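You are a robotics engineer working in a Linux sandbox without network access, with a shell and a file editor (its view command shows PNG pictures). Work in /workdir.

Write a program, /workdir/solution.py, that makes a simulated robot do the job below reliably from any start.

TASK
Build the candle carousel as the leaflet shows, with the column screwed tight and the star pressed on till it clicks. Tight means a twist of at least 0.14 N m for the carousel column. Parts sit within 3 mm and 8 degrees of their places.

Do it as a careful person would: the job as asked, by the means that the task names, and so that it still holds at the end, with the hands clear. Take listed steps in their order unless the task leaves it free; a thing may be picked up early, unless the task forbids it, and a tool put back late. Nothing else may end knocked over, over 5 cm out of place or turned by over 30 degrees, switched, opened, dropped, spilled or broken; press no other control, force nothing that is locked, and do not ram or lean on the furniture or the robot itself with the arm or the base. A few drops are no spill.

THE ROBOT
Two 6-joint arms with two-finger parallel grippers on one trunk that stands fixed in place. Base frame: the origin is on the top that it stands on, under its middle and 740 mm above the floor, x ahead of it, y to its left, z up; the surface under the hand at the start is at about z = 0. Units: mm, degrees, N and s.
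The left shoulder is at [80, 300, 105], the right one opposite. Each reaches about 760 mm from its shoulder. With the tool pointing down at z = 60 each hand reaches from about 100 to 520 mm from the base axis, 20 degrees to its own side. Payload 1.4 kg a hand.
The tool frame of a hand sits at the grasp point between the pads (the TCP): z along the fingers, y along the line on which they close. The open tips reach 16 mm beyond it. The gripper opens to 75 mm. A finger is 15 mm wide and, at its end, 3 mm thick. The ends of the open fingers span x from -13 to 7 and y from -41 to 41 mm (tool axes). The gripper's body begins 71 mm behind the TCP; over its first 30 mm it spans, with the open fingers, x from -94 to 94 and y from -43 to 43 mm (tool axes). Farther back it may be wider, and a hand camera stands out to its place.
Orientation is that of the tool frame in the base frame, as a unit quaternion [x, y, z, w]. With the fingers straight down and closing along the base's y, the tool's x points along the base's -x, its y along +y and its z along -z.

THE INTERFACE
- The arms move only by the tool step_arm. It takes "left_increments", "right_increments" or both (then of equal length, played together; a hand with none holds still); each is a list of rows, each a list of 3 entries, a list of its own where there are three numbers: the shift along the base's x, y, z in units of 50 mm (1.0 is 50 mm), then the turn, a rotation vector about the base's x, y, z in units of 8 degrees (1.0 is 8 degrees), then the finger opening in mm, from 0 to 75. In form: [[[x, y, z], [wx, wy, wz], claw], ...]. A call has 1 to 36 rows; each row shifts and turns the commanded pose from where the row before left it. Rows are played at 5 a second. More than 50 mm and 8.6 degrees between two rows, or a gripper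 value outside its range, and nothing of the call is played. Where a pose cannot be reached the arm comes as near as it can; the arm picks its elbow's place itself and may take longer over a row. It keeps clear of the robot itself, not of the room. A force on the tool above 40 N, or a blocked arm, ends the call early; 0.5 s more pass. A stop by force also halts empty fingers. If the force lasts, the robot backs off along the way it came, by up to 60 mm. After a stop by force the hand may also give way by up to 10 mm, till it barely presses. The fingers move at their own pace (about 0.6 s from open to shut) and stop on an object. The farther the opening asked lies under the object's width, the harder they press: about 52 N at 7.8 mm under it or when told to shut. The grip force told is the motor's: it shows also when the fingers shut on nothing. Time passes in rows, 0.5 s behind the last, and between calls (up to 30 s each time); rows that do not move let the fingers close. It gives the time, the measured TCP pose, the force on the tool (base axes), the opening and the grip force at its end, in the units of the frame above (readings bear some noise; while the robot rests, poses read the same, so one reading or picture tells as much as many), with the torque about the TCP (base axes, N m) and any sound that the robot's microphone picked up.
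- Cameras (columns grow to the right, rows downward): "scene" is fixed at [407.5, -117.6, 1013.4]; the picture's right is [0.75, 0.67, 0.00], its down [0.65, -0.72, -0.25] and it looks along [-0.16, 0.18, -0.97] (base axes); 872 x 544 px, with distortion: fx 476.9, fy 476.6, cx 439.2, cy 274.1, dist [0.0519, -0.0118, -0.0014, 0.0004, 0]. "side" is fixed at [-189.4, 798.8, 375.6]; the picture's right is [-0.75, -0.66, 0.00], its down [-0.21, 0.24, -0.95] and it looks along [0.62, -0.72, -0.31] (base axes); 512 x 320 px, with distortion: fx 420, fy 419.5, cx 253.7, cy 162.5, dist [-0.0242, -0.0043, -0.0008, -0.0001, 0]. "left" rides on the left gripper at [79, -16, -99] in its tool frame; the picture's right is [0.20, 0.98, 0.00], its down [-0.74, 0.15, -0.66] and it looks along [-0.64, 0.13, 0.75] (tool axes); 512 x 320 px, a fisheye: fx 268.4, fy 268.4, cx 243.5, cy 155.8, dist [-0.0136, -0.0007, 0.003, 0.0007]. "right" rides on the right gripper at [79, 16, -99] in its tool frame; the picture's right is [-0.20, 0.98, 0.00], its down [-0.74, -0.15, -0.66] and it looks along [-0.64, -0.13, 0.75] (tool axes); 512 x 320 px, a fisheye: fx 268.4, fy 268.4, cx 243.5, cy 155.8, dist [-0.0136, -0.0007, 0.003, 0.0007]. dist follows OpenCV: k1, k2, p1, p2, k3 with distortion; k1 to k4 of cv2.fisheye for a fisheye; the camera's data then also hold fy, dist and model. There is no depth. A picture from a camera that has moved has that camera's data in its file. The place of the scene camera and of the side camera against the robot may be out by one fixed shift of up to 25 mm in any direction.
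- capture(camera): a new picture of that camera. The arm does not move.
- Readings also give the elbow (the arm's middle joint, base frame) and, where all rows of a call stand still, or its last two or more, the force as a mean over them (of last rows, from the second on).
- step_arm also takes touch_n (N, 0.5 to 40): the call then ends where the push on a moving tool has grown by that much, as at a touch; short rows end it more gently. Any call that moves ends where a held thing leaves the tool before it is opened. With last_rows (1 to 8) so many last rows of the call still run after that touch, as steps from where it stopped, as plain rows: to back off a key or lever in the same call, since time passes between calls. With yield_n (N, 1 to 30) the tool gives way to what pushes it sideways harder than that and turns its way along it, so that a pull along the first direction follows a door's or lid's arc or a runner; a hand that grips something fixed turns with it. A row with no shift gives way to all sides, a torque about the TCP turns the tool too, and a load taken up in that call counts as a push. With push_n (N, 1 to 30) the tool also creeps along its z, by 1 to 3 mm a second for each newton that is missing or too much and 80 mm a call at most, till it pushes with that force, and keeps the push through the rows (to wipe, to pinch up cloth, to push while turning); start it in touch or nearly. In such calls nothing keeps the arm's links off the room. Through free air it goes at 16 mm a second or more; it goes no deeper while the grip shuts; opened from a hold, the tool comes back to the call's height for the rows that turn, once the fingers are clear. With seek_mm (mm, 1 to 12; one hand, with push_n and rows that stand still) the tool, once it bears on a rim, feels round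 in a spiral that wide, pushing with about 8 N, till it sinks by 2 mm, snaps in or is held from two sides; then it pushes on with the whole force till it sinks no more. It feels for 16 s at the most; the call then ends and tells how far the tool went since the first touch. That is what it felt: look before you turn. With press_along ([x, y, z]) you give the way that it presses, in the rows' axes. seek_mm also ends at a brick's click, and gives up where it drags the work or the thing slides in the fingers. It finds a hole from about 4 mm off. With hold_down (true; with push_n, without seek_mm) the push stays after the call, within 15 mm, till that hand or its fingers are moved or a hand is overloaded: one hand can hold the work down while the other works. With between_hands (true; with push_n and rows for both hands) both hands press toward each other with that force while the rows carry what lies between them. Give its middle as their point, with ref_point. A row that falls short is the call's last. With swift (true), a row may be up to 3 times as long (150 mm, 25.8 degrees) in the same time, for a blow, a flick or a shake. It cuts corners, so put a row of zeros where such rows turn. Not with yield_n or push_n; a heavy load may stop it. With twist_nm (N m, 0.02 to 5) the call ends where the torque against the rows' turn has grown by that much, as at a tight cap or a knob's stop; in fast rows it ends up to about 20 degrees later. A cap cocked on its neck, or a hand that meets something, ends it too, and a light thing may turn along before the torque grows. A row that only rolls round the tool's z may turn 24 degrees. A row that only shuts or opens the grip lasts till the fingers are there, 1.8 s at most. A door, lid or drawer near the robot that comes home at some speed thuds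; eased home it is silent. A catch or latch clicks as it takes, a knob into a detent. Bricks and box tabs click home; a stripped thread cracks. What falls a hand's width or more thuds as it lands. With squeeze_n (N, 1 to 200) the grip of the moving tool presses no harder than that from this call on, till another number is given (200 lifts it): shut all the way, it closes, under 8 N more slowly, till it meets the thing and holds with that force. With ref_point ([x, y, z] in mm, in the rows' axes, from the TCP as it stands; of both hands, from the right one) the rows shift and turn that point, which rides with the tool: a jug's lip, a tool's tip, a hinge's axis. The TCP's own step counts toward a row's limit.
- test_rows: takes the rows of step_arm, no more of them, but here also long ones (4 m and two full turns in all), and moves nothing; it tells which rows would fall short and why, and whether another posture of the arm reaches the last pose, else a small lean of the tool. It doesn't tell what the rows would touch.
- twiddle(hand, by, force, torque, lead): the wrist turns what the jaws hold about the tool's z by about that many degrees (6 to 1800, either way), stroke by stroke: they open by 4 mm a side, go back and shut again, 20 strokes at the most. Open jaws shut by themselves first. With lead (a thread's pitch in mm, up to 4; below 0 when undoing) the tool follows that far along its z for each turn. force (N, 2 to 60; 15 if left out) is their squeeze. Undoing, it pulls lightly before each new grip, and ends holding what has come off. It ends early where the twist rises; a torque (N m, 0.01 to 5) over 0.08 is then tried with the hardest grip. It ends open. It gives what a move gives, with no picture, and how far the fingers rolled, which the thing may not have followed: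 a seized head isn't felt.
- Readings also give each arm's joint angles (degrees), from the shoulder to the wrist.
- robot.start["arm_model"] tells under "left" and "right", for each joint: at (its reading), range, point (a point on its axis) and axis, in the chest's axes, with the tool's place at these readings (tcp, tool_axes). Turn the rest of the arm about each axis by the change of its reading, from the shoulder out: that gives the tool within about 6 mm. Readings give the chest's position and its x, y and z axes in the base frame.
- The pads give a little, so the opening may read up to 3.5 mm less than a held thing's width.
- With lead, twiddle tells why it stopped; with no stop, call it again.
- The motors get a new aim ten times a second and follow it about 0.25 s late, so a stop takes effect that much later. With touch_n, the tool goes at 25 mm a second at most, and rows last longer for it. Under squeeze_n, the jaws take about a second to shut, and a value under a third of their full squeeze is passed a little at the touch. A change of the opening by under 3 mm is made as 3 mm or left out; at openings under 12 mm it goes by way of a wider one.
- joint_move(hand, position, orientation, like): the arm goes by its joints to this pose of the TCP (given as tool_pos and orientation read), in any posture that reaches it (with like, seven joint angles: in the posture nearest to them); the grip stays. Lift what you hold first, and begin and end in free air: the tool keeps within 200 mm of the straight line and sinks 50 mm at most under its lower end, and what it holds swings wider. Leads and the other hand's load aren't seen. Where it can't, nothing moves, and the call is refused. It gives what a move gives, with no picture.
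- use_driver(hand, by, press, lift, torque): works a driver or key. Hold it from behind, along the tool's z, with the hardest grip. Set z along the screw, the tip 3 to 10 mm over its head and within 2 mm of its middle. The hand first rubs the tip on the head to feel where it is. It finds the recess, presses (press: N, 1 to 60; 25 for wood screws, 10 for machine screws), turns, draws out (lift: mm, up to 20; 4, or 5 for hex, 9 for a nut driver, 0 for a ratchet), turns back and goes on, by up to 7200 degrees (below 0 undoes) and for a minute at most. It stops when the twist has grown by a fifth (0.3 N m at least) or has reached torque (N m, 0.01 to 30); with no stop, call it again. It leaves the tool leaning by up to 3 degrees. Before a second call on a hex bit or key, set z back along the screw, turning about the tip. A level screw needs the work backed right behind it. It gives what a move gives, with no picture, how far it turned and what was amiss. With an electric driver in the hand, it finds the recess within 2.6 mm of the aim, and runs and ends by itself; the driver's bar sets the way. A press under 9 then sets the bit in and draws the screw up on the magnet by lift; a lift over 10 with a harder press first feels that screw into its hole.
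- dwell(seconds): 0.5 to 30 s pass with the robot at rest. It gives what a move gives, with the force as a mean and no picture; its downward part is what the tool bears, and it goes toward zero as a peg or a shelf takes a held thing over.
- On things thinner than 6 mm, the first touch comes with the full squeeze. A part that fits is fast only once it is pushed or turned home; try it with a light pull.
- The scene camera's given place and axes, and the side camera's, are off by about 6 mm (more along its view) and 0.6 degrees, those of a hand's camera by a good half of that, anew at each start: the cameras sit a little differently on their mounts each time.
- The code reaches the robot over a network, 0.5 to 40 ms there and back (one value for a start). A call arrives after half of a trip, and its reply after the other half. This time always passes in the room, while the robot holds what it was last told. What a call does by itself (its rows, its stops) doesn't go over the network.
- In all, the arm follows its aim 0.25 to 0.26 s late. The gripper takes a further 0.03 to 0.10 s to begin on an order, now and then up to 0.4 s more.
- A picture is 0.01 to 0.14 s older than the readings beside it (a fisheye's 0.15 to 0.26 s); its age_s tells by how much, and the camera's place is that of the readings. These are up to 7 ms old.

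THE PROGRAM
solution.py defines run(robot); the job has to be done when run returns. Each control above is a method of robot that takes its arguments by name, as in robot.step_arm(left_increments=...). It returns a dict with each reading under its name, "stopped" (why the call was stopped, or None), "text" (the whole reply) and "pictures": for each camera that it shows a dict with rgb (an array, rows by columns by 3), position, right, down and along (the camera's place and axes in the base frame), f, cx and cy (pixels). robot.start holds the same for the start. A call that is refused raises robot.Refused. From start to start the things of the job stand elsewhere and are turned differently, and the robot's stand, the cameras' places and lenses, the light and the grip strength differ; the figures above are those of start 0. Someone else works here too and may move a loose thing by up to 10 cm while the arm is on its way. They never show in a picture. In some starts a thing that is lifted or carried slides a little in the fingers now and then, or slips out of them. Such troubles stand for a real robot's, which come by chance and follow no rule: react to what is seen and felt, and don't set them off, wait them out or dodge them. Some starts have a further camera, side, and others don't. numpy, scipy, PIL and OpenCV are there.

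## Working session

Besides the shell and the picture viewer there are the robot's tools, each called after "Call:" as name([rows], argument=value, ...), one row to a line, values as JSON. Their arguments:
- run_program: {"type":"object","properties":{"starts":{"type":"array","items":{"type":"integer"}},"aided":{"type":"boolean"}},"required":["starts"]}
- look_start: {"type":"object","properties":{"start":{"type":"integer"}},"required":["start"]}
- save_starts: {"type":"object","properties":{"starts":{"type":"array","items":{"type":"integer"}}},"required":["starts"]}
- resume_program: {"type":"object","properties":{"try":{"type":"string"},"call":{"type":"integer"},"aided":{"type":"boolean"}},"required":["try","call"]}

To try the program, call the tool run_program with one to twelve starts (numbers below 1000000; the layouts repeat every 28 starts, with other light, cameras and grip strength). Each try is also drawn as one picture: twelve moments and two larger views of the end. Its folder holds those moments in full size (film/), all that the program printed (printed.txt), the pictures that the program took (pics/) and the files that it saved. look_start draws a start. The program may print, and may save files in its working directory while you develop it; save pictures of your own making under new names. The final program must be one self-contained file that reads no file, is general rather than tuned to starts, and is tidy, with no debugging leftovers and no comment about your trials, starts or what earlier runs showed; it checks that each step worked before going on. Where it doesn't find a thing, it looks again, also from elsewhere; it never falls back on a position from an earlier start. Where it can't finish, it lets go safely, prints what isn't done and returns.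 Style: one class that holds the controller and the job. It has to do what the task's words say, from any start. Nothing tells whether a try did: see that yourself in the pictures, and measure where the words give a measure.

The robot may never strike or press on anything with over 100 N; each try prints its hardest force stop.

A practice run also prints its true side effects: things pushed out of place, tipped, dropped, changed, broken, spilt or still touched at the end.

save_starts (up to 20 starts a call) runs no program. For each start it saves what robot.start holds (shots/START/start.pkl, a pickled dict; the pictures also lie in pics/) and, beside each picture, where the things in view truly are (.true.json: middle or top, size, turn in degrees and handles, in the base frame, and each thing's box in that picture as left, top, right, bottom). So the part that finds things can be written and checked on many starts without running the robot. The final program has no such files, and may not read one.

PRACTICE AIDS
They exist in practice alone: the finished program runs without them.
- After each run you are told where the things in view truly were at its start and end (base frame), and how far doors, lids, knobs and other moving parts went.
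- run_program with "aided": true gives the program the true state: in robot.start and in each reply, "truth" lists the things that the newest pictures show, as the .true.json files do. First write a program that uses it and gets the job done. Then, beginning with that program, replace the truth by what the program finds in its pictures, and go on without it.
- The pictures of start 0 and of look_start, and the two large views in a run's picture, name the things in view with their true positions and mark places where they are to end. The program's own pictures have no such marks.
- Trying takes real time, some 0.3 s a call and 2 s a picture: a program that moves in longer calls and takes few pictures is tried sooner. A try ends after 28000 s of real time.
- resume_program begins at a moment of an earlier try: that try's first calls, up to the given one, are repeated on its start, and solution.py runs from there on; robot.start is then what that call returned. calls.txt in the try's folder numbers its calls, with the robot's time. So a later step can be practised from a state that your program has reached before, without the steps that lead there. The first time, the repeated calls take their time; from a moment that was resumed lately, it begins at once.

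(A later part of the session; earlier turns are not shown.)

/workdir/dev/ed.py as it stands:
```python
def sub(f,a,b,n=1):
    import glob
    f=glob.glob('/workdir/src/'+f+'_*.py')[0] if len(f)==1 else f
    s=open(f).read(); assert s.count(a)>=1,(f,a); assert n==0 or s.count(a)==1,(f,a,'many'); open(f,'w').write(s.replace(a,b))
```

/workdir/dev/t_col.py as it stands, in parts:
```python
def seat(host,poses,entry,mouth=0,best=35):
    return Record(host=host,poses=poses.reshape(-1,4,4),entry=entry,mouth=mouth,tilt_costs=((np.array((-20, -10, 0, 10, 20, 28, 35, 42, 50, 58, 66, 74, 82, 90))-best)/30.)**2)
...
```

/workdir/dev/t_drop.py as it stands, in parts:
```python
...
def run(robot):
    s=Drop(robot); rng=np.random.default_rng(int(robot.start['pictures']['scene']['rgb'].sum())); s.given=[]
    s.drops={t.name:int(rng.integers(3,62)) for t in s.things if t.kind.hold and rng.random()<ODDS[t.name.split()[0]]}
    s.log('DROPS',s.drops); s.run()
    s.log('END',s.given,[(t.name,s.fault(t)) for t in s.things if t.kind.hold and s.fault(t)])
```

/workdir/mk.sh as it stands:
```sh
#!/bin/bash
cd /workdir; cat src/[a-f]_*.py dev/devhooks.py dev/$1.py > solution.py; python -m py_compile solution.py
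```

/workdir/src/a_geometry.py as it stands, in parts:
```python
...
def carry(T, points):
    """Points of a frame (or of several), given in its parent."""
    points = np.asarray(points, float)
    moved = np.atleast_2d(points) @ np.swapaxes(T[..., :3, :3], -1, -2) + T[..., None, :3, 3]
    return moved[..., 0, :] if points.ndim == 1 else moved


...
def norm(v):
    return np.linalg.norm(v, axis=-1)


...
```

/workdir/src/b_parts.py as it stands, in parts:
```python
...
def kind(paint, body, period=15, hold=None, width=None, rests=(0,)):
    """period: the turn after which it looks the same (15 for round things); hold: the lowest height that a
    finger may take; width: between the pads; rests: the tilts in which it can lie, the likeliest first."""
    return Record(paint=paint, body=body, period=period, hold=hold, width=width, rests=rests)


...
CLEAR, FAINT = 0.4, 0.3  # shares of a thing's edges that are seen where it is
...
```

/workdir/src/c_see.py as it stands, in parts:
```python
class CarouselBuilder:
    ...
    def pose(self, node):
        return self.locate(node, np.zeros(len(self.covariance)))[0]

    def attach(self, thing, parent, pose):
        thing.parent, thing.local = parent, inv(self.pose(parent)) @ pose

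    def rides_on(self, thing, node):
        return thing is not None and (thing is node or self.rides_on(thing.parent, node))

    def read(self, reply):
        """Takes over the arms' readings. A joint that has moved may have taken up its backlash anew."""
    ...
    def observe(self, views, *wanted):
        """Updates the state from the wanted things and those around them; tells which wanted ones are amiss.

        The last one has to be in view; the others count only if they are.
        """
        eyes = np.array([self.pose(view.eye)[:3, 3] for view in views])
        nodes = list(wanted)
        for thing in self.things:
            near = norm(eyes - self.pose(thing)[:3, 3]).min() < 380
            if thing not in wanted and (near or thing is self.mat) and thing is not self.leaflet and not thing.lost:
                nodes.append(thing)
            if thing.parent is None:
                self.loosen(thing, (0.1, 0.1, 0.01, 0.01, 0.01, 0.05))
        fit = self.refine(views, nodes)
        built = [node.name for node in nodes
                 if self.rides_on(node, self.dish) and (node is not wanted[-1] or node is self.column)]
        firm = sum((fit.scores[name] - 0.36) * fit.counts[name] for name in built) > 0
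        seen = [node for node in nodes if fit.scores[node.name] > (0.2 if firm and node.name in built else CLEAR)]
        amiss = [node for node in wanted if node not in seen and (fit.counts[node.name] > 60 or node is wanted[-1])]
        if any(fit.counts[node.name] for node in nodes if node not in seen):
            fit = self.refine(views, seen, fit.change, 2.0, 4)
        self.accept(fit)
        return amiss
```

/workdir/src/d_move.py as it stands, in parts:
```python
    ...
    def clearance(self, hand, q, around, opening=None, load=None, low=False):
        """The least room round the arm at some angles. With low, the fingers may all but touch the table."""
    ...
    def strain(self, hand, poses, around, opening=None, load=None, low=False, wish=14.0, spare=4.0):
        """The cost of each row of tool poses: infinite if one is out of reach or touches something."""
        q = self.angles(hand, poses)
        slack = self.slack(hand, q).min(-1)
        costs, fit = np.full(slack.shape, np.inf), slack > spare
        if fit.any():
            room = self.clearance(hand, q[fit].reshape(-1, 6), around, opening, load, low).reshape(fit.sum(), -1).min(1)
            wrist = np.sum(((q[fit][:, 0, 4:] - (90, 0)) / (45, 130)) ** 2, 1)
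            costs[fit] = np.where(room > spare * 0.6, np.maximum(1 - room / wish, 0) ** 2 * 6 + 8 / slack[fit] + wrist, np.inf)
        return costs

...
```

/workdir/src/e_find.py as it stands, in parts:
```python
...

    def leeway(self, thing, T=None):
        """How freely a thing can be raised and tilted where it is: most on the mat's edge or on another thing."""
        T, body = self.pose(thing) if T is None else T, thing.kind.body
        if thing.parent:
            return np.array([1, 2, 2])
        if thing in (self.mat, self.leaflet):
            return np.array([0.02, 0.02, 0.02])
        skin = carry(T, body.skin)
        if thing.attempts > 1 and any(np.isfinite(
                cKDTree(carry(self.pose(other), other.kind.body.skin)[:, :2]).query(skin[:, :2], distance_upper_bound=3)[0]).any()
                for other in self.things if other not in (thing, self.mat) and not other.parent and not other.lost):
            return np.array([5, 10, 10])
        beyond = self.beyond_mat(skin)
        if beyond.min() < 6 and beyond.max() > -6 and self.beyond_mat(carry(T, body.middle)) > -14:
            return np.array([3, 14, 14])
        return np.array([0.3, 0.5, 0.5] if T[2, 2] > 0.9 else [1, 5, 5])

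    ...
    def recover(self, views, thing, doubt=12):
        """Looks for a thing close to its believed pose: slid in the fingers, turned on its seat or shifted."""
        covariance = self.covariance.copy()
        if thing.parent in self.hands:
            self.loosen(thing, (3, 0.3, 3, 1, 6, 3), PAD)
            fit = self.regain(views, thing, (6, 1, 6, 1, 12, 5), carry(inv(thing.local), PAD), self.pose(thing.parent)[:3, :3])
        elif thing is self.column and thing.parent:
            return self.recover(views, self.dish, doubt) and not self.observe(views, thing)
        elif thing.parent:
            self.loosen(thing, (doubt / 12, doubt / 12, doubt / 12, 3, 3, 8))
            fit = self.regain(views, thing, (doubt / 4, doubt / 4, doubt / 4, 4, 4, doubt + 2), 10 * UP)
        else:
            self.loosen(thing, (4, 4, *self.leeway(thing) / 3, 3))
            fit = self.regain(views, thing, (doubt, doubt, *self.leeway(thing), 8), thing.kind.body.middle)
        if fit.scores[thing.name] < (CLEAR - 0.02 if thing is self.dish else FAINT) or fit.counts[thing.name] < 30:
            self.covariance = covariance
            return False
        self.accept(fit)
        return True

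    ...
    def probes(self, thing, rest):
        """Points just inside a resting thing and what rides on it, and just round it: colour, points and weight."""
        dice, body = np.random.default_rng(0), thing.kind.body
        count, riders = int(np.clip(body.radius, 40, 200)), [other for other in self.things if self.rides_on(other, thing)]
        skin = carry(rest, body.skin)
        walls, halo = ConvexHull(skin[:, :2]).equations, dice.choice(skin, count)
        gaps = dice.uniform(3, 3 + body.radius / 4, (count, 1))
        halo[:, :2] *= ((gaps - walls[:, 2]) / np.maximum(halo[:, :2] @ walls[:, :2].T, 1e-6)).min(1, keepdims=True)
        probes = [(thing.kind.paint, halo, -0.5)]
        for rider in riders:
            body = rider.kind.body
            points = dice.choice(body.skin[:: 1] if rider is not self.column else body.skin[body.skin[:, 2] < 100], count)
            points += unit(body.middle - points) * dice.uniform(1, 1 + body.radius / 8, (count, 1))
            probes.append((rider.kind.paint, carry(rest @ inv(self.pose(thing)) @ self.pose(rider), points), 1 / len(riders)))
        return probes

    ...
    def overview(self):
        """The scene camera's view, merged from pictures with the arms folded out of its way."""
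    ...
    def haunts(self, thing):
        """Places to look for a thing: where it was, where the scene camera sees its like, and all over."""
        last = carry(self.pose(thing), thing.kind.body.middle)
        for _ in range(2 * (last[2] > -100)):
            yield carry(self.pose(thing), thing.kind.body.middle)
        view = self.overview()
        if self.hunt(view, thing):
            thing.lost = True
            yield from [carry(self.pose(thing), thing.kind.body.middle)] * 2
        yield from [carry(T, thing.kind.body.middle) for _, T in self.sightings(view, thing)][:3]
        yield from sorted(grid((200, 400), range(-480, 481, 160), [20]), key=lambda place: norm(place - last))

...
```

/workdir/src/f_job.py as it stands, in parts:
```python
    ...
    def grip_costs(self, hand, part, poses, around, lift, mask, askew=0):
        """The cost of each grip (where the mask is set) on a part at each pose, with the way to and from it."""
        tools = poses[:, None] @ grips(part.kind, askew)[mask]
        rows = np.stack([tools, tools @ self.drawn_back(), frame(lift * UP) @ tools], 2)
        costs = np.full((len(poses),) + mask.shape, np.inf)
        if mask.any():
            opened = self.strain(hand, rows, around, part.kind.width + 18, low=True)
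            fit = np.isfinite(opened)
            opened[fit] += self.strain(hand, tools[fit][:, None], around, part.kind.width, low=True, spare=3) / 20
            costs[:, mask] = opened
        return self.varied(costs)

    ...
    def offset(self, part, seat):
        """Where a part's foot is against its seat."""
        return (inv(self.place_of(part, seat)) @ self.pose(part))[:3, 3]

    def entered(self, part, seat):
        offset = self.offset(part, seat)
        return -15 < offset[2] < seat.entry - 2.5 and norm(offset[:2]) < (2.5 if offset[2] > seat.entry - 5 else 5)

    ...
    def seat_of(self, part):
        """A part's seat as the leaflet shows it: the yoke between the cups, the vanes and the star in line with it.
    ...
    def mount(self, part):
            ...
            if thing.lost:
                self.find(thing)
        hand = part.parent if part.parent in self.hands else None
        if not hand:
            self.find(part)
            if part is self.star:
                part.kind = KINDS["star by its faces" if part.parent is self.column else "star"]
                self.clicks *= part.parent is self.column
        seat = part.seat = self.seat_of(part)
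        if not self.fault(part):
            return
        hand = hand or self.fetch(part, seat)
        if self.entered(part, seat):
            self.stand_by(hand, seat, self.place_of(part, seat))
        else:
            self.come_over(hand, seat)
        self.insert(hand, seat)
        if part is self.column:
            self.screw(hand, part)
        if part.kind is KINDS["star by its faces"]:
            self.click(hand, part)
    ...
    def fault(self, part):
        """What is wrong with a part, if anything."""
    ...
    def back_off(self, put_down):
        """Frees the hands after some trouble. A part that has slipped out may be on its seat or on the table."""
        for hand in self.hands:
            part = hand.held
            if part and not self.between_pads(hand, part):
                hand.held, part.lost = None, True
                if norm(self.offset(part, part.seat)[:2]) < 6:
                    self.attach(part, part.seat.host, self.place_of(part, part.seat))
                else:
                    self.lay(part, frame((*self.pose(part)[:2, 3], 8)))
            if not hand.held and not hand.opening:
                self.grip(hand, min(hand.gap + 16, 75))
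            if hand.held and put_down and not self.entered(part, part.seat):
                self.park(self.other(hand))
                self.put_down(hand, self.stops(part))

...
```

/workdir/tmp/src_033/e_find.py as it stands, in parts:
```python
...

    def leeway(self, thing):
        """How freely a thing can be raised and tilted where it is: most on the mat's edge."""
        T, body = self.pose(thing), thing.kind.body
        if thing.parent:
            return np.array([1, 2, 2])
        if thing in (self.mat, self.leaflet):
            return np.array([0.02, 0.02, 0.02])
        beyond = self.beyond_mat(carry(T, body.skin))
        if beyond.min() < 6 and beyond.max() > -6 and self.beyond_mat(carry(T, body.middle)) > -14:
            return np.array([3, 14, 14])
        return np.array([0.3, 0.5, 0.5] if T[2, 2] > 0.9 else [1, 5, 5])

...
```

```bash
cd /workdir; for r in runs/036_*; do echo == $r; grep 'DROP\|!!\|GIVEUP\|END' $r/log.txt | cut -c1-200; done; cat dev/ed.py dev/off.py dev/plans.py
```

```text
== runs/036_start12
   0     1  DROPS {'candle 3': 26, 'wheel': 31, 'bell 2': 54}
 343   108    DROP candle 3 [267.  71. 161.] seat [-26.  -1. 144.]
 344   108    !! RuntimeError('the left hand was held up: the held thing left the tool') 
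 676   181    DROP wheel [318.  89. 210.] seat [-0. -1. 46.]
 677   181    !! RuntimeError('the left hand was held up: the held thing left the tool') 
 935   251  END [] []
== runs/036_start14
   0     1  DROPS {'star': 7}
 641   165    DROP star [369. 251.  46.] seat [ 145. -160. -149.]
 642   165    !! RuntimeError('the left hand was held up: the held thing left the tool') 
 736   183  END [] []
== runs/036_start15
   0     1  DROPS {'candle 3': 19, 'wheel': 24, 'yoke': 18, 'star': 38, 'collar': 9, 'column': 7}
  84    59    DROP column [429. -46.  36.] seat [  41. -100.   10.]
  85    59    !! RuntimeError('the right hand was held up: the held thing left the tool') 
 365   114    DROP candle 3 [329.  84. 106.] seat [56. 64. 89.]
 366   114    !! RuntimeError('the left hand was held up: the held thing left the tool') 
 488   142   !! RuntimeError('the candle 3 does not go in') 
 619   177    DROP yoke [350. -10. 263.] seat [-52.  17. 140.]
 620   177    !! RuntimeError('the left hand was held up: the held thing left the tool') 
 710   250    !! RuntimeError("the yoke can't be found") 
 726   259    !! RuntimeError('the yoke needs another grip') 
 815   326    !! RuntimeError("the yoke can't be found") 
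 902   398    !! RuntimeError("the yoke can't be found") 
 902   398  GIVEUP yoke [('yoke', [359.0, -24.0, 35.0], 60.0, 5)]
 904   398  END [] [('wheel', 'is not mounted'), ('yoke', 'is not mounted'), ('star', 'is not mounted'), ('collar', 'is not mounted'), ('bell', 'is not mounted'), ('bell 2', 'is not mounted')]
== runs/036_start16
   0     1  DROPS {'collar': 54, 'bell 2': 41, 'column': 24}
  94   127    DROP column [344. 105.  43.] seat [ 4.  3. 16.]
  95   127    !! RuntimeError('the right hand was held up: the held thing left the tool') 
 198   196    !! RuntimeError("the column can't be found") 
 298   264    !! RuntimeError("the column can't be found") 
 403   332    !! RuntimeError("the column can't be found") 
 504   403    !! RuntimeError("the column can't be found") 
 504   403  GIVEUP column [('column', [310.0, -30.0, 22.0], -41.0, 97)]
 506   403  END [] [('candle', 'is not mounted'), ('candle 2', 'is not mounted'), ('candle 3', 'is not mounted'), ('candle 4', 'is not mounted'), ('wheel', 'is not mounted'), ('yoke', 'is not mounted'
== runs/036_start17
   0     1  DROPS {'candle': 37, 'star': 10, 'collar': 37, 'bell 2': 53}
 272    96    DROP candle [374. -51.  39.] seat [ 1. -0. 23.]
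 273    96    !! RuntimeError('the right hand was held up: the held thing left the tool') 
 545   151    DROP bell 2 [333.  43. 149.] seat [-1.  0. 17.]
 548   154    !! RuntimeError('the bell 2 is not where it was') 
 573   159    !! RuntimeError('the left hand has missed the bell 2') 
 619   194   !! RuntimeError('no grip brings the bell 2 to its place') 
 656   227   !! RuntimeError('no grip brings the bell 2 to its place') 
 659   237   !! RuntimeError('no grip brings the bell 2 to its place') 
 659   237  GIVEUP bell 2 [('bell', [424.0, 60.0, 20.0], 31.0, 122), ('bell', [341.0, -51.0, 141.0], -167.0, 0)]
 705   246    DROP collar [333.  -7. 200.] seat [ 1. -0. 57.]
 709   247    !! RuntimeError('the collar is not where it was') 
 788   266    DROP star [400. 364.  57.] seat [-375.  -34. -139.]
 789   266    !! RuntimeError('the left hand was held up: the held thing left the tool') 
 913   287  END ['bell 2'] []
== runs/036_start18
   0     1  DROPS {'candle 3': 51, 'candle 4': 19, 'wheel': 36, 'yoke': 21, 'star': 49, 'collar': 13, 'bell': 26, 'column': 9}
  90    54    DROP column [ 431. -129.   34.] seat [  57. -170.    8.]
  91    54    !! RuntimeError('the left hand was held up: the held thing left the tool') 
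 392   109    DROP candle 4 [327. 123. 111.] seat [-9. 30. 95.]
 393   109    !! RuntimeError('the left hand was held up: the held thing left the tool') 
 465   124    DROP yoke [319.  53. 261.] seat [ 53.   3. 139.]
 466   124    !! RuntimeError('the left hand was held up: the held thing left the tool') 
 539   140    DROP bell [305.  29. 228.] seat [-30.  -8.  98.]
 540   140    !! RuntimeError('the right hand was held up: the held thing left the tool') 
 592   177   !! RuntimeError('no grip brings the bell to its place') 
 595   188   !! RuntimeError('no grip brings the bell to its place') 
 598   199   !! RuntimeError('no grip brings the bell to its place') 
 601   210   !! RuntimeError('no grip brings the bell to its place') 
 601   210  GIVEUP bell [('bell', [203.0, -411.0, 17.0], 167.0, 17), ('bell', [317.0, 64.0, 28.0], 82.0, 119)]
 677   227    DROP collar [438.  99. 137.] seat [57. 70. -6.]
 678   227    !! RuntimeError('the left hand was held up: the held thing left the tool') 
 694   253    !! RuntimeError('the left hand has missed the collar') 
 709   279    !! RuntimeError('the left hand has missed the collar') 
 724   300    !! RuntimeError('the left hand has missed the collar') 
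 739   321    !! RuntimeError('the left hand has missed the collar') 
 740   321  GIVEUP collar [('collar', [437.0, 97.0, 19.0], -97.0, 0)]
 773   328    DROP wheel [371.  41. 195.] seat [ 2.  1. 30.]
 776   330    !! RuntimeError('the wheel is not where it was') 
 897   355   !! RuntimeError('no grip brings the yoke to its place') 
 898   355   !! RuntimeError('no grip brings the yoke to its place') 
 901   356   !! RuntimeError('no grip brings the yoke to its place') 
 922   364    DROP star [ 226. -201.   26.] seat [  -9.  281. -168.]
 923   364    !! RuntimeError('the left hand was held up: the held thing left the tool') 
 923   364    !! RuntimeError('the star sits badly in the left hand') 
1019   380  END ['bell', 'collar'] [('wheel', 'does not sit true'), ('yoke', 'does not sit true')]
== runs/036_start19
   0     1  DROPS {'candle 4': 56, 'wheel': 45, 'collar': 43, 'bell': 59}
 253    97    !! RuntimeError('the right hand was held up: None') 
 661   180    DROP collar [339. 187. 194.] seat [ 1. -0. 52.]
 664   181    !! RuntimeError('the collar has slipped from the left hand') 
 746   193    !! RuntimeError("the collar can't be found") 
 827   206    !! RuntimeError("the collar can't be found") 
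 907   217    !! RuntimeError("the collar can't be found") 
 987   230    !! RuntimeError("the collar can't be found") 
 987   230  GIVEUP collar [('collar', [349.0, 184.0, 153.0], 54.0, 0)]
1022   238    DROP wheel [339. 187. 196.] seat [ 0. -2. 31.]
1025   239    !! RuntimeError('the wheel is not where it was') 
1125   256  END ['collar'] []
== runs/036_start20
   0     1  DROPS {'wheel': 26, 'yoke': 26, 'star': 4, 'collar': 35, 'bell': 42, 'bell 2': 49, 'column': 27}
 110    63    DROP column [335. 132.  46.] seat [ 5.  6. 20.]
 111    63    !! RuntimeError('the right hand was held up: the held thing left the tool') 
 191   109    !! RuntimeError("the column can't be found") 
 270   153    !! RuntimeError("the column can't be found") 
 348   200    !! RuntimeError("the column can't be found") 
 428   242    !! RuntimeError("the column can't be found") 
 428   242  GIVEUP column [('column', [328.0, 123.0, 115.0], -78.0, 0)]
 430   242  END [] [('candle', 'is not mounted'), ('candle 2', 'is not mounted'), ('candle 3', 'is not mounted'), ('candle 4', 'is not mounted'), ('wheel', 'is not mounted'), ('yoke', 'is not mounted'
def sub(f,a,b,n=1):
    import glob
    f=glob.glob('/workdir/src/'+f+'_*.py')[0] if len(f)==1 else f
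    s=open(f).read(); assert s.count(a)>=1,(f,a); assert n==0 or s.count(a)==1,(f,a,'many'); open(f,'w').write(s.replace(a,b))
import os; os.environ["OPENBLAS_NUM_THREADS"]="1"
import sys,json,os,glob; sys.path.insert(0,'/workdir')
exec(''.join(open(f).read() for f in sorted(glob.glob('/workdir/src/[a-f]_*.py')))+open('/workdir/dev/devhooks.py').read())
os.chdir('/workdir/tmp')
class Rb: start={}; Refused=Exception
def load(run,tag):
    s,kw=restore(Rb(),glob.glob(f'/workdir/runs/{run}*')[0]+f'/state_{tag}.pkl'); s.f=sys.stdout; return s
def snap(path):
    s,kw=restore(Rb(),path); s.f=sys.stdout; s.robot.truth=kw['truth']; views=[]
    for eye,pic,op in kw['views']:
        v=s.view(eye,pic); views.append(v)
        if op is not None: v.open=op
    return s,views,kw['things']
def snaps(run,pat='*'): return sorted(glob.glob(f'/workdir/runs/{run}*/st/{pat}*'))
exec(open('/workdir/dev/bench.py').read().split("def scene_case")[0])
def one(st):
    start=pickle.load(open(f'/workdir/shots/{st}/start.pkl','rb')); start['truth']=truth_of(st)
    s=Dev(Record(start=start,Refused=Exception)); s.f=open('/dev/null','w'); s.seed(); out=[]
    for h in s.hands: h.q=s.folded(h)
    s.candles.sort(key=lambda c:s.pose(c)[1,3])
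    for p in [s.column,*s.candles,s.yoke,*s.bells,s.collar,s.wheel,s.star,s.star]:
        if p is s.star and p.parent: p.kind=KINDS['star by its faces']
        seat=p.seat=s.seat_of(p); t=p.name[:3]+':'
        try:
            s.troubles=[]
            for _ in range(4):
                try: h,g,stop=s.plan(p,seat)
                except RuntimeError: s.troubles=[None]; t+='!'; h,g,stop=s.plan(p,seat)
                t+=f"{h.side[0]}{round(np.degrees(np.arccos(-g[2,2]))*np.sign(-g[2,0]))}"+(f"~{np.degrees(np.arcsin(g[2,1])):.0f}" if abs(g[2,1])>.01 else '')+('>' if stop is not None else '')
                if stop is None: break
                s.attach(p,None,stop)
            if s.cost>7: t+=f'({s.cost:.0f})'
        except RuntimeError as e: t+='FAIL'
        s.attach(p,seat.host,s.pose(seat.host)@seat.poses[int(os.environ.get('BAR',0))*(p is s.yoke)])
        if p is s.column: p.local=frame(14.3*UP)
        out.append(t)
    return f'{st} '+' '.join(out)
import inspect
src=open('/workdir/src/f_job.py').read(); i=src.index('    def plan('); j=src.index('    def stops(')
exec('class X:\n'+src[i:j].replace('        if np.isinf(costs.min()):','        self.cost=costs.min()\n        if np.isinf(costs.min()):')); CarouselBuilder.plan=X.plan
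if __name__=='__main__':
    from multiprocessing import Pool
    with Pool(2) as p:
        for r in p.imap(one,[int(a) for a in sys.argv[1:]] or range(28)): print(r,flush=True)
```

```bash
cd /workdir; python - <<'E'
exec(open('dev/ed.py').read())
sub('f',"if norm(self.offset(part, part.seat)[:2]) < 6:","if norm(self.offset(part, part.seat)[:2]) < 20:")
sub('e',"""        if fit.scores[thing.name] < (CLEAR - 0.02 if thing is self.dish else FAINT) or fit.counts[thing.name] < 30:
""","""        least = CLEAR + 0.05 if thing.lost and thing.kind.hold else CLEAR - 0.02 if thing is self.dish else FAINT
        if fit.scores[thing.name] < least or fit.counts[thing.name] < 30:
""")
sub('c',"""                 if self.rides_on(node, self.dish) and (node is not wanted[-1] or node is self.column)]""",
"""                 if self.rides_on(node, self.dish) and not node.lost and (node is not wanted[-1] or node is self.column)]""")
sub('e',"""    def leeway(self, thing, T=None):""","""    def leeway(self, thing):""")
sub('e',"""        T, body = self.pose(thing) if T is None else T, thing.kind.body
        if thing.parent:""","""        T, body = self.pose(thing), thing.kind.body
        if thing.parent:""")
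sub('e',"""            points = dice.choice(body.skin[:: 1] if rider is not self.column else body.skin[body.skin[:, 2] < 100], count)
""","""            points = dice.choice(body.skin[body.skin[:, 2] < 100], count)
""")
sub('e',"""            yield carry(self.pose(thing), thing.kind.body.middle)
        view = self.overview()
""","""            yield carry(self.pose(thing), thing.kind.body.middle)
        if last[2] > 60 and thing.attempts > 1:
            yield from [np.r_[last[:2], 20]] * 2
        view = self.overview()
""")
sub('f',"""        seat = part.seat = self.seat_of(part)
        if not self.fault(part):
""","""        seat = part.seat = self.seat_of(part)
        if not part.parent and self.entered(part, seat):
            self.attach(part, seat.host, self.pose(part))
        if not self.fault(part):
""")
E
grep -n "leeway(" src/*.py; python dev/m.py 3 036_start17:619 036_start18:592 036_start18:694 2>&1 | tail -3; ls runs/036_start17/ov | sed -n '1,400p' | tr '\n' ' ' | grep -o '06[0-5][0-9][a-z].jpg' | tr '\n' ' '; ls runs/036_start18/ov | tr '\n' ' ' | grep -o '0\(5[4-9]\|6[89]\)[0-9][a-z].jpg' | tr '\n' ' '; cat dev/m.py
```

```text
src/e_find.py:20:    def leeway(self, thing):
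src/e_find.py:40:        self.loosen(thing, (doubt, doubt, *self.leeway(thing), 12), carry(T, thing.kind.body.middle), afresh=True)
src/e_find.py:67:            self.loosen(thing, (4, 4, *self.leeway(thing) / 3, 3))
src/e_find.py:68:            fit = self.regain(views, thing, (doubt, doubt, *self.leeway(thing), 8), thing.kind.body.middle)
src/e_find.py:170:            fit = self.regain([view], thing, (reach, reach, *self.leeway(thing), 5), thing.kind.body.middle)
src/e_find.py:255:        self.loosen(self.dish, (4, 4, *self.leeway(self.dish) / 3, 3))
    p=glob.glob(f'/workdir/runs/{run}/ov/{int(a):04d}*')[0]; im=cv2.resize(cv2.imread(p),(512,320),interpolation=cv2.INTER_AREA)
      ~~~~~~~~~~~~~~~~~~~~~~~~~~~~~~~~~~~~~~~~~~~~~~~~~~^^^
IndexError: list index out of range
0602l.jpg 0605l.jpg 0608l.jpg 0611l.jpg 0614l.jpg 0619r.jpg 0624l.jpg 0628l.jpg 0641s.jpg 0644l.jpg 0647l.jpg 0650l.jpg 0653l.jpg 0656l.jpg 0659l.jpg 0547l.jpg 0552r.jpg 0568s.jpg 0573l.jpg 0578r.jpg 0583l.jpg 0586l.jpg 0589l.jpg 0592l.jpg 0595l.jpg 0598l.jpg 0683l.jpg 0687l.jpg 0689l.jpg 0693l.jpg 0699l.jpg import sys,cv2,numpy as np,glob
# m.py cols run:n ...
cols=int(sys.argv[1]); ims=[]; run=None
for a in sys.argv[2:]:
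    if ':' in a: run,a=a.split(':')
    p=glob.glob(f'/workdir/runs/{run}/ov/{int(a):04d}*')[0]; im=cv2.resize(cv2.imread(p),(512,320),interpolation=cv2.INTER_AREA)
    cv2.putText(im,run[-7:]+' '+p[-9:-4],(2,14),0,.5,(0,255,255),1); ims.append(im)
ims+=[ims[0]*0]*(-len(ims)%cols)
cv2.imwrite('/workdir/tmp/a.png',np.vstack([np.hstack(ims[i:i+cols]) for i in range(0,len(ims),cols)]))
```

```bash
cd /workdir; python dev/m.py 3 036_start17:619 650 659 036_start18:592 687 693
```

```text
(no output)
```

View /workdir/tmp/a.png

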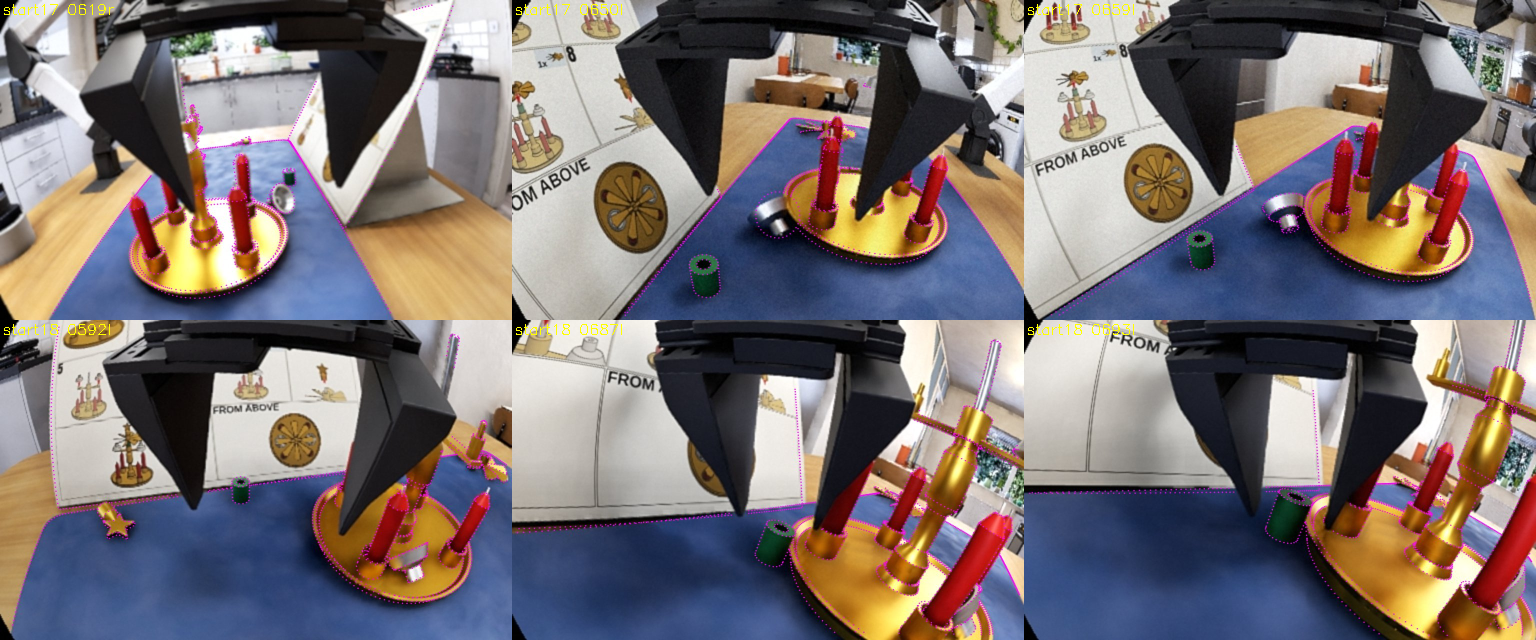

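```bash
cd /workdir; time python dev/plans.py 2>&1 | cut -c1-220
```

```text
Still running in the background as job /tmp/bash_jobs.1000/9ccb971ab539 (pid 12640).
```

```bash
ps aux --sort=-%cpu | head -8; free -m
```

```text
USER       PID %CPU %MEM    VSZ   RSS TTY      STAT START   TIME COMMAND
root     10050  0.5  0.0      0     0 ?        I    Dec30   1:03 [kdamond.0]
root         1  0.3  0.3  67980 15060 ?        S<Ll Dec30   4:59 /process_api --firecracker-init --addr 0.0.0.0:2024 --max-ws-buffer-size 32768 --block-local-connections --log-vsock-port 5002 --control-vsock-port 5001 --listen-vsock-port 2024 --tcp-readiness-only --auth-required
root     11932  0.0  0.0      0     0 ?        I    00:13   0:00 [kworker/1:2-virtio_vsock]
               total        used        free      shared  buff/cache   available
Mem:            3984         654        3346          13         214        3330
Swap:              0           0           0
```

```bash
dmesg 2>/dev/null | tail -5; kill -- -$(cat /tmp/bash_jobs.1000/9ccb971ab539/pid); sleep 1; cat /tmp/bash_jobs.1000/9ccb971ab539/stdout /tmp/bash_jobs.1000/9ccb971ab539/stderr | tail -40
```

```text
(no output)
```

```bash
cd /workdir; python - <<'E'
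exec(open('dev/ed.py').read())
sub('d',"""            room = self.clearance(hand, q[fit].reshape(-1, 6), around, opening, load, low).reshape(fit.sum(), -1).min(1)
""","""            batches = np.array_split(q[fit].reshape(-1, 6), fit.sum() // 100 + 1)
            room = np.concatenate([self.clearance(hand, batch, around, opening, load, low) for batch in batches])
            room = room.reshape(fit.sum(), -1).min(1)
""")
sub('dev/plans.py',"    return f'{st} '+' '.join(out)","    import resource\n    return f'{st} '+' '.join(out)+f' mem {resource.getrusage(0).ru_maxrss//1000} t {time.process_time():.0f}'")
E
timeout 560 python dev/plans.py > tmp/plans.txt 2>&1; cut -c1-200 tmp/plans.txt
```

```text
0 col:r50 can:r42 can:l10 can:l10 can:l28 yok:l59~-14(14) bel:l35 bel:l50 col:l42 whe:r42 sta:!FAIL sta:l50 mem 165 t 32
1 col:l50 can:r42 can:l10 can:r42 can:l28 yok:l59~-14(14) bel:r-20 bel:r28 col:l42 whe:r35 sta:!FAIL sta:r50 mem 127 t 22
2 col:r50 can:r42 can:l10 can:l10 can:l28 yok:!FAIL bel:r28 bel:l35 col:l35 whe:l42 sta:!FAIL sta:r50 mem 129 t 55
3 col:l58 can:r42 can:l20 can:r35 can:l28 yok:l59~-14(13) bel:r20 bel:r20 col:r42 whe:r35 sta:!FAIL sta:r50 mem 165 t 46
4 col:l50 can:r42 can:r35 can:l10 can:l28 yok:l59~-14(14) bel:l28 bel:r28 col:r50 whe:r35 sta:!FAIL sta:r50 mem 184 t 72
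5 col:r50 can:r50 can:l10 can:l10 can:l28 yok:l59~-14(13) bel:r28 bel:l42 col:l42 whe:l35 sta:!FAIL sta:r50 mem 181 t 82
6 col:l50 can:r42 can:r35 can:l10 can:l28 yok:l59~-14(21) bel:l42 bel:r20 col:r42 whe:r28 sta:!FAIL sta:r50 mem 186 t 100
7 col:l50 can:r42 can:r35 can:l10 can:r42 yok:!FAIL bel:r20 bel:l42 col:l42 whe:r28 sta:!FAIL sta:l50 mem 200 t 118
8 col:l50 can:r42 can:l10 can:r35 can:r42 yok:l59~-14(14) bel:r28 bel:l35 col:r50 whe:r35 sta:!FAIL sta:l50 mem 187 t 127
9 col:r50 can:r58 can:l10 can:l10 can:l35 yok:!l59~-14(19) bel:l42 bel:l28 col:l42 whe:l35 sta:!FAIL sta:r50 mem 200 t 147
10 col:l50 can:r42 can:r35 can:l10 can:r50 yok:l59~-14(14) bel:r28 bel:l50 col:r42 whe:r35 sta:!FAIL sta:l50 mem 187 t 155
11 col:r50 can:r42 can:l10 can:l10 can:l28 yok:r58 bel:l35 bel:l28 col:l42 whe:r42 sta:!FAIL sta:l50 mem 200 t 160
12 col:r50 can:r42 can:l10 can:l10 can:l28 yok:!FAIL bel:l42 bel:l42 col:l35 whe:l42 sta:!FAIL sta:r50 mem 187 t 198
13 col:r50 can:r42 can:l10 can:l10 can:l28 yok:l58 bel:r35 bel:l35 col:l35 whe:r42 sta:!FAIL sta:r50 mem 200 t 174
14 col:l50 can:r42 can:r35 can:l10 can:l28 yok:l59~-14(14) bel:l28 bel:l35 col:l42 whe:r35 sta:!FAIL sta:l50 mem 200 t 195
15 col:r50 can:r50 can:l10 can:l10 can:l28 yok:l59~-14(14) bel:l28 bel:l42 col:l35 whe:l42 sta:!FAIL sta:r50 mem 208 t 227
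16 col:r50 can:r42 can:l10 can:l10 can:l28 yok:l59~-14(15) bel:l35 bel:l42 col:l42 whe:l42 sta:!FAIL sta:r50 mem 187 t 224
17 col:l50 can:r42 can:r35 can:l10 can:l28 yok:l59~-14(14) bel:r28 bel:r28 col:l42 whe:r35 sta:!FAIL sta:l50 mem 187 t 246
18 col:l50 can:r42 can:l10 can:r42 can:l28 yok:l59~-14(13) bel:r28 bel:r35 col:l42 whe:r35 sta:!FAIL sta:l50 mem 208 t 249
19 col:r50 can:l10 can:l10 can:l10 can:l28 yok:!FAIL bel:l50 bel:l35 col:l42 whe:l35 sta:!FAIL sta:l50 mem 187 t 299
20 col:r50 can:r50 can:l10 can:l10 can:l28 yok:l59~-14(14) bel:l35 bel:r35 col:l35 whe:l42 sta:!FAIL sta:r50 mem 208 t 277
21 col:l50 can:r42 can:r35 can:l10 can:l28 yok:l59~-14(13) bel:l35 bel:r28 col:l42 whe:r35 sta:!FAIL sta:l50 mem 208 t 294
22 col:r50 can:r42 can:l10 can:l10 can:l28 yok:l59~-14(14) bel:l42 bel:l50 col:l42 whe:l35 sta:!FAIL sta:r50 mem 208 t 315
23 col:l50 can:r42 can:r35 can:l10 can:l28 yok:l59~-14(14) bel:l50 bel:r28 col:l42 whe:r35 sta:!FAIL sta:l50 mem 187 t 319
24 col:r50 can:r42 can:l10 can:l28 can:l28 yok:l59~-14(14) bel:l35 bel:r35 col:r50 whe:l50 sta:!FAIL sta:r50 mem 208 t 335
25 col:r50 can:r58 can:l10 can:l10 can:l35 yok:!FAIL bel:l42 bel:l35 col:l42 whe:l42 sta:!FAIL sta:r50 mem 207 t 356
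26 col:r50 can:r42 can:r50 can:l10 can:l28 yok:!FAIL bel:l42 bel:l28 col:l35 whe:r42 sta:!FAIL sta:r58 mem 208 t 365
27 col:l50 can:r42 can:r35 can:l10 can:l28 yok:l59~-14(13) bel:l35 bel:l50 col:r50 whe:r35 sta:!FAIL sta:l50 mem 207 t 375
```

```bash
cd /workdir; python - <<'E'
exec(open('dev/ed.py').read())
sub('f',"""            opened = self.strain(hand, rows, around, part.kind.width + 18, low=True)
            fit = np.isfinite(opened)
            opened[fit] += self.strain(hand, tools[fit][:, None], around, part.kind.width, low=True, spare=3) / 20
""","""            opened = self.strain(hand, rows, around, part.kind.width + 18, low=True)
            low = np.isfinite(opened) & (tools[..., 2, 3] < 50)
            opened[low] += self.strain(hand, tools[low][:, None], around, part.kind.width, low=True, spare=3) / 20
""")
sub('f','''        """The cost of each grip (where the mask is set) on a part at each pose, with the way to and from it."""''',
'''        """The cost of each grip (where the mask is set) on a part at each pose, with the way to and from it.

        Near the table the fingers could shut on a neighbour, so there they are checked open and shut.
        """''')
E
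timeout 560 python dev/plans.py > tmp/plans.txt 2>&1; cut -c1-200 tmp/plans.txt
```

```text
0 col:r50 can:r42 can:l10 can:l10 can:l28 yok:l35 bel:l35 bel:l50 col:l42 whe:r42 sta:l-78>r82 sta:l50 mem 127 t 12
1 col:l50 can:r42 can:l10 can:r42 can:l28 yok:l50 bel:r-20 bel:r28 col:l42 whe:r35 sta:l90 sta:r50 mem 101 t 10
2 col:r50 can:r42 can:l10 can:l10 can:l28 yok:l35 bel:r28 bel:l35 col:l35 whe:l42 sta:l82 sta:r50 mem 103 t 18
3 col:l58 can:r42 can:l20 can:r35 can:l28 yok:l59~-14(13) bel:r20 bel:r20 col:r42 whe:r35 sta:l82 sta:r50 mem 170 t 30
4 col:l50 can:r42 can:r35 can:l10 can:l28 yok:r35 bel:l28 bel:r28 col:r50 whe:r35 sta:l82 sta:r50 mem 103 t 28
5 col:r50 can:r50 can:l10 can:l10 can:l28 yok:l35 bel:r28 bel:l42 col:l42 whe:l35 sta:l-78>r82 sta:r50 mem 133 t 40
6 col:l50 can:r42 can:r35 can:l10 can:l28 yok:r35 bel:l42 bel:r20 col:r42 whe:r28 sta:l82 sta:r50 mem 170 t 40
7 col:l50 can:r42 can:r28 can:l10 can:r42 yok:l50 bel:r20 bel:l42 col:l42 whe:r28 sta:l90 sta:l50 mem 133 t 49
8 col:l50 can:r42 can:l10 can:r35 can:r42 yok:l35 bel:r28 bel:l35 col:r50 whe:r35 sta:l82 sta:l50 mem 170 t 50
9 col:r50 can:r58 can:l10 can:l10 can:l35 yok:l35 bel:l42 bel:l28 col:l42 whe:l35 sta:l82 sta:r50 mem 133 t 58
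10 col:l50 can:r42 can:r35 can:l10 can:r50 yok:l35 bel:r28 bel:l50 col:r42 whe:r35 sta:l90(8) sta:l50 mem 170 t 63
11 col:r50 can:r42 can:l10 can:l10 can:l28 yok:r58 bel:l35 bel:l28 col:l42 whe:r42 sta:l114>r82 sta:l50 mem 133 t 70
12 col:r50 can:r42 can:l10 can:l10 can:l28 yok:l35 bel:l42 bel:l42 col:l35 whe:l42 sta:l-78>r82 sta:r50 mem 170 t 74
13 col:r50 can:r42 can:l10 can:l10 can:l28 yok:l35 bel:r35 bel:l35 col:l35 whe:r42 sta:l82 sta:r50 mem 133 t 79
14 col:l50 can:r42 can:r35 can:l10 can:l28 yok:l35 bel:l28 bel:l35 col:l42 whe:r35 sta:l82 sta:l50 mem 170 t 84
15 col:r50 can:r50 can:l10 can:l10 can:l28 yok:l35 bel:l28 bel:l42 col:l35 whe:l42 sta:l-78>r82 sta:r50 mem 151 t 92
16 col:r50 can:r42 can:l10 can:l10 can:l28 yok:l35 bel:l35 bel:l42 col:l42 whe:l42 sta:l82 sta:r50 mem 170 t 93
17 col:l50 can:r42 can:r35 can:l10 can:l28 yok:l35 bel:r28 bel:r28 col:l42 whe:r35 sta:l-66>r82 sta:l50 mem 151 t 105
18 col:l50 can:r42 can:l10 can:r42 can:l28 yok:l50 bel:r28 bel:r35 col:l42 whe:r35 sta:l-66>r82 sta:l50 mem 170 t 105
19 col:r50 can:l10 can:l10 can:l10 can:l28 yok:l35 bel:l50 bel:l35 col:l42 whe:l35 sta:l114>r82 sta:l50 mem 151 t 117
20 col:r50 can:r50 can:l10 can:l10 can:l28 yok:l35 bel:l35 bel:r35 col:l35 whe:l42 sta:l82 sta:r50 mem 170 t 114
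21 col:l50 can:r42 can:r35 can:l10 can:l28 yok:l35 bel:l35 bel:r28 col:l42 whe:r35 sta:l-66>r82 sta:l50 mem 170 t 126
22 col:r50 can:r42 can:l10 can:l10 can:l28 yok:l35 bel:l42 bel:l50 col:l42 whe:l35 sta:l114>r82 sta:r50 mem 151 t 128
23 col:l50 can:r42 can:r35 can:l10 can:l28 yok:l35 bel:l50 bel:r28 col:l42 whe:r35 sta:l90(8) sta:l50 mem 170 t 137
24 col:r50 can:r42 can:l10 can:l28 can:l28 yok:l35 bel:l35 bel:r35 col:r50 whe:l50 sta:l-90>l82 sta:r50 mem 151 t 141
25 col:r50 can:r58 can:l10 can:l10 can:l35 yok:l35 bel:l42 bel:l35 col:l42 whe:l42 sta:l-90>l82 sta:r50 mem 170 t 149
26 col:r50 can:r42 can:r50 can:l10 can:l28 yok:l50 bel:l42 bel:l28 col:l35 whe:r42 sta:l114>r82 sta:r58 mem 151 t 153
27 col:l50 can:r42 can:r35 can:l10 can:l28 yok:l35 bel:l35 bel:l50 col:r50 whe:r35 sta:l-66>r82 sta:l50 mem 170 t 161
```

```bash
cd /workdir; sed -i 's/rng.integers(3,62)/rng.integers(2,20)/; s/^ODDS=.*/ODDS=dict(column=.45,candle=.3,yoke=.45,bell=.4,collar=.5,wheel=.5,star=.4)/' dev/t_drop.py; ./mk.sh t_drop
```

```text
(no output)
```

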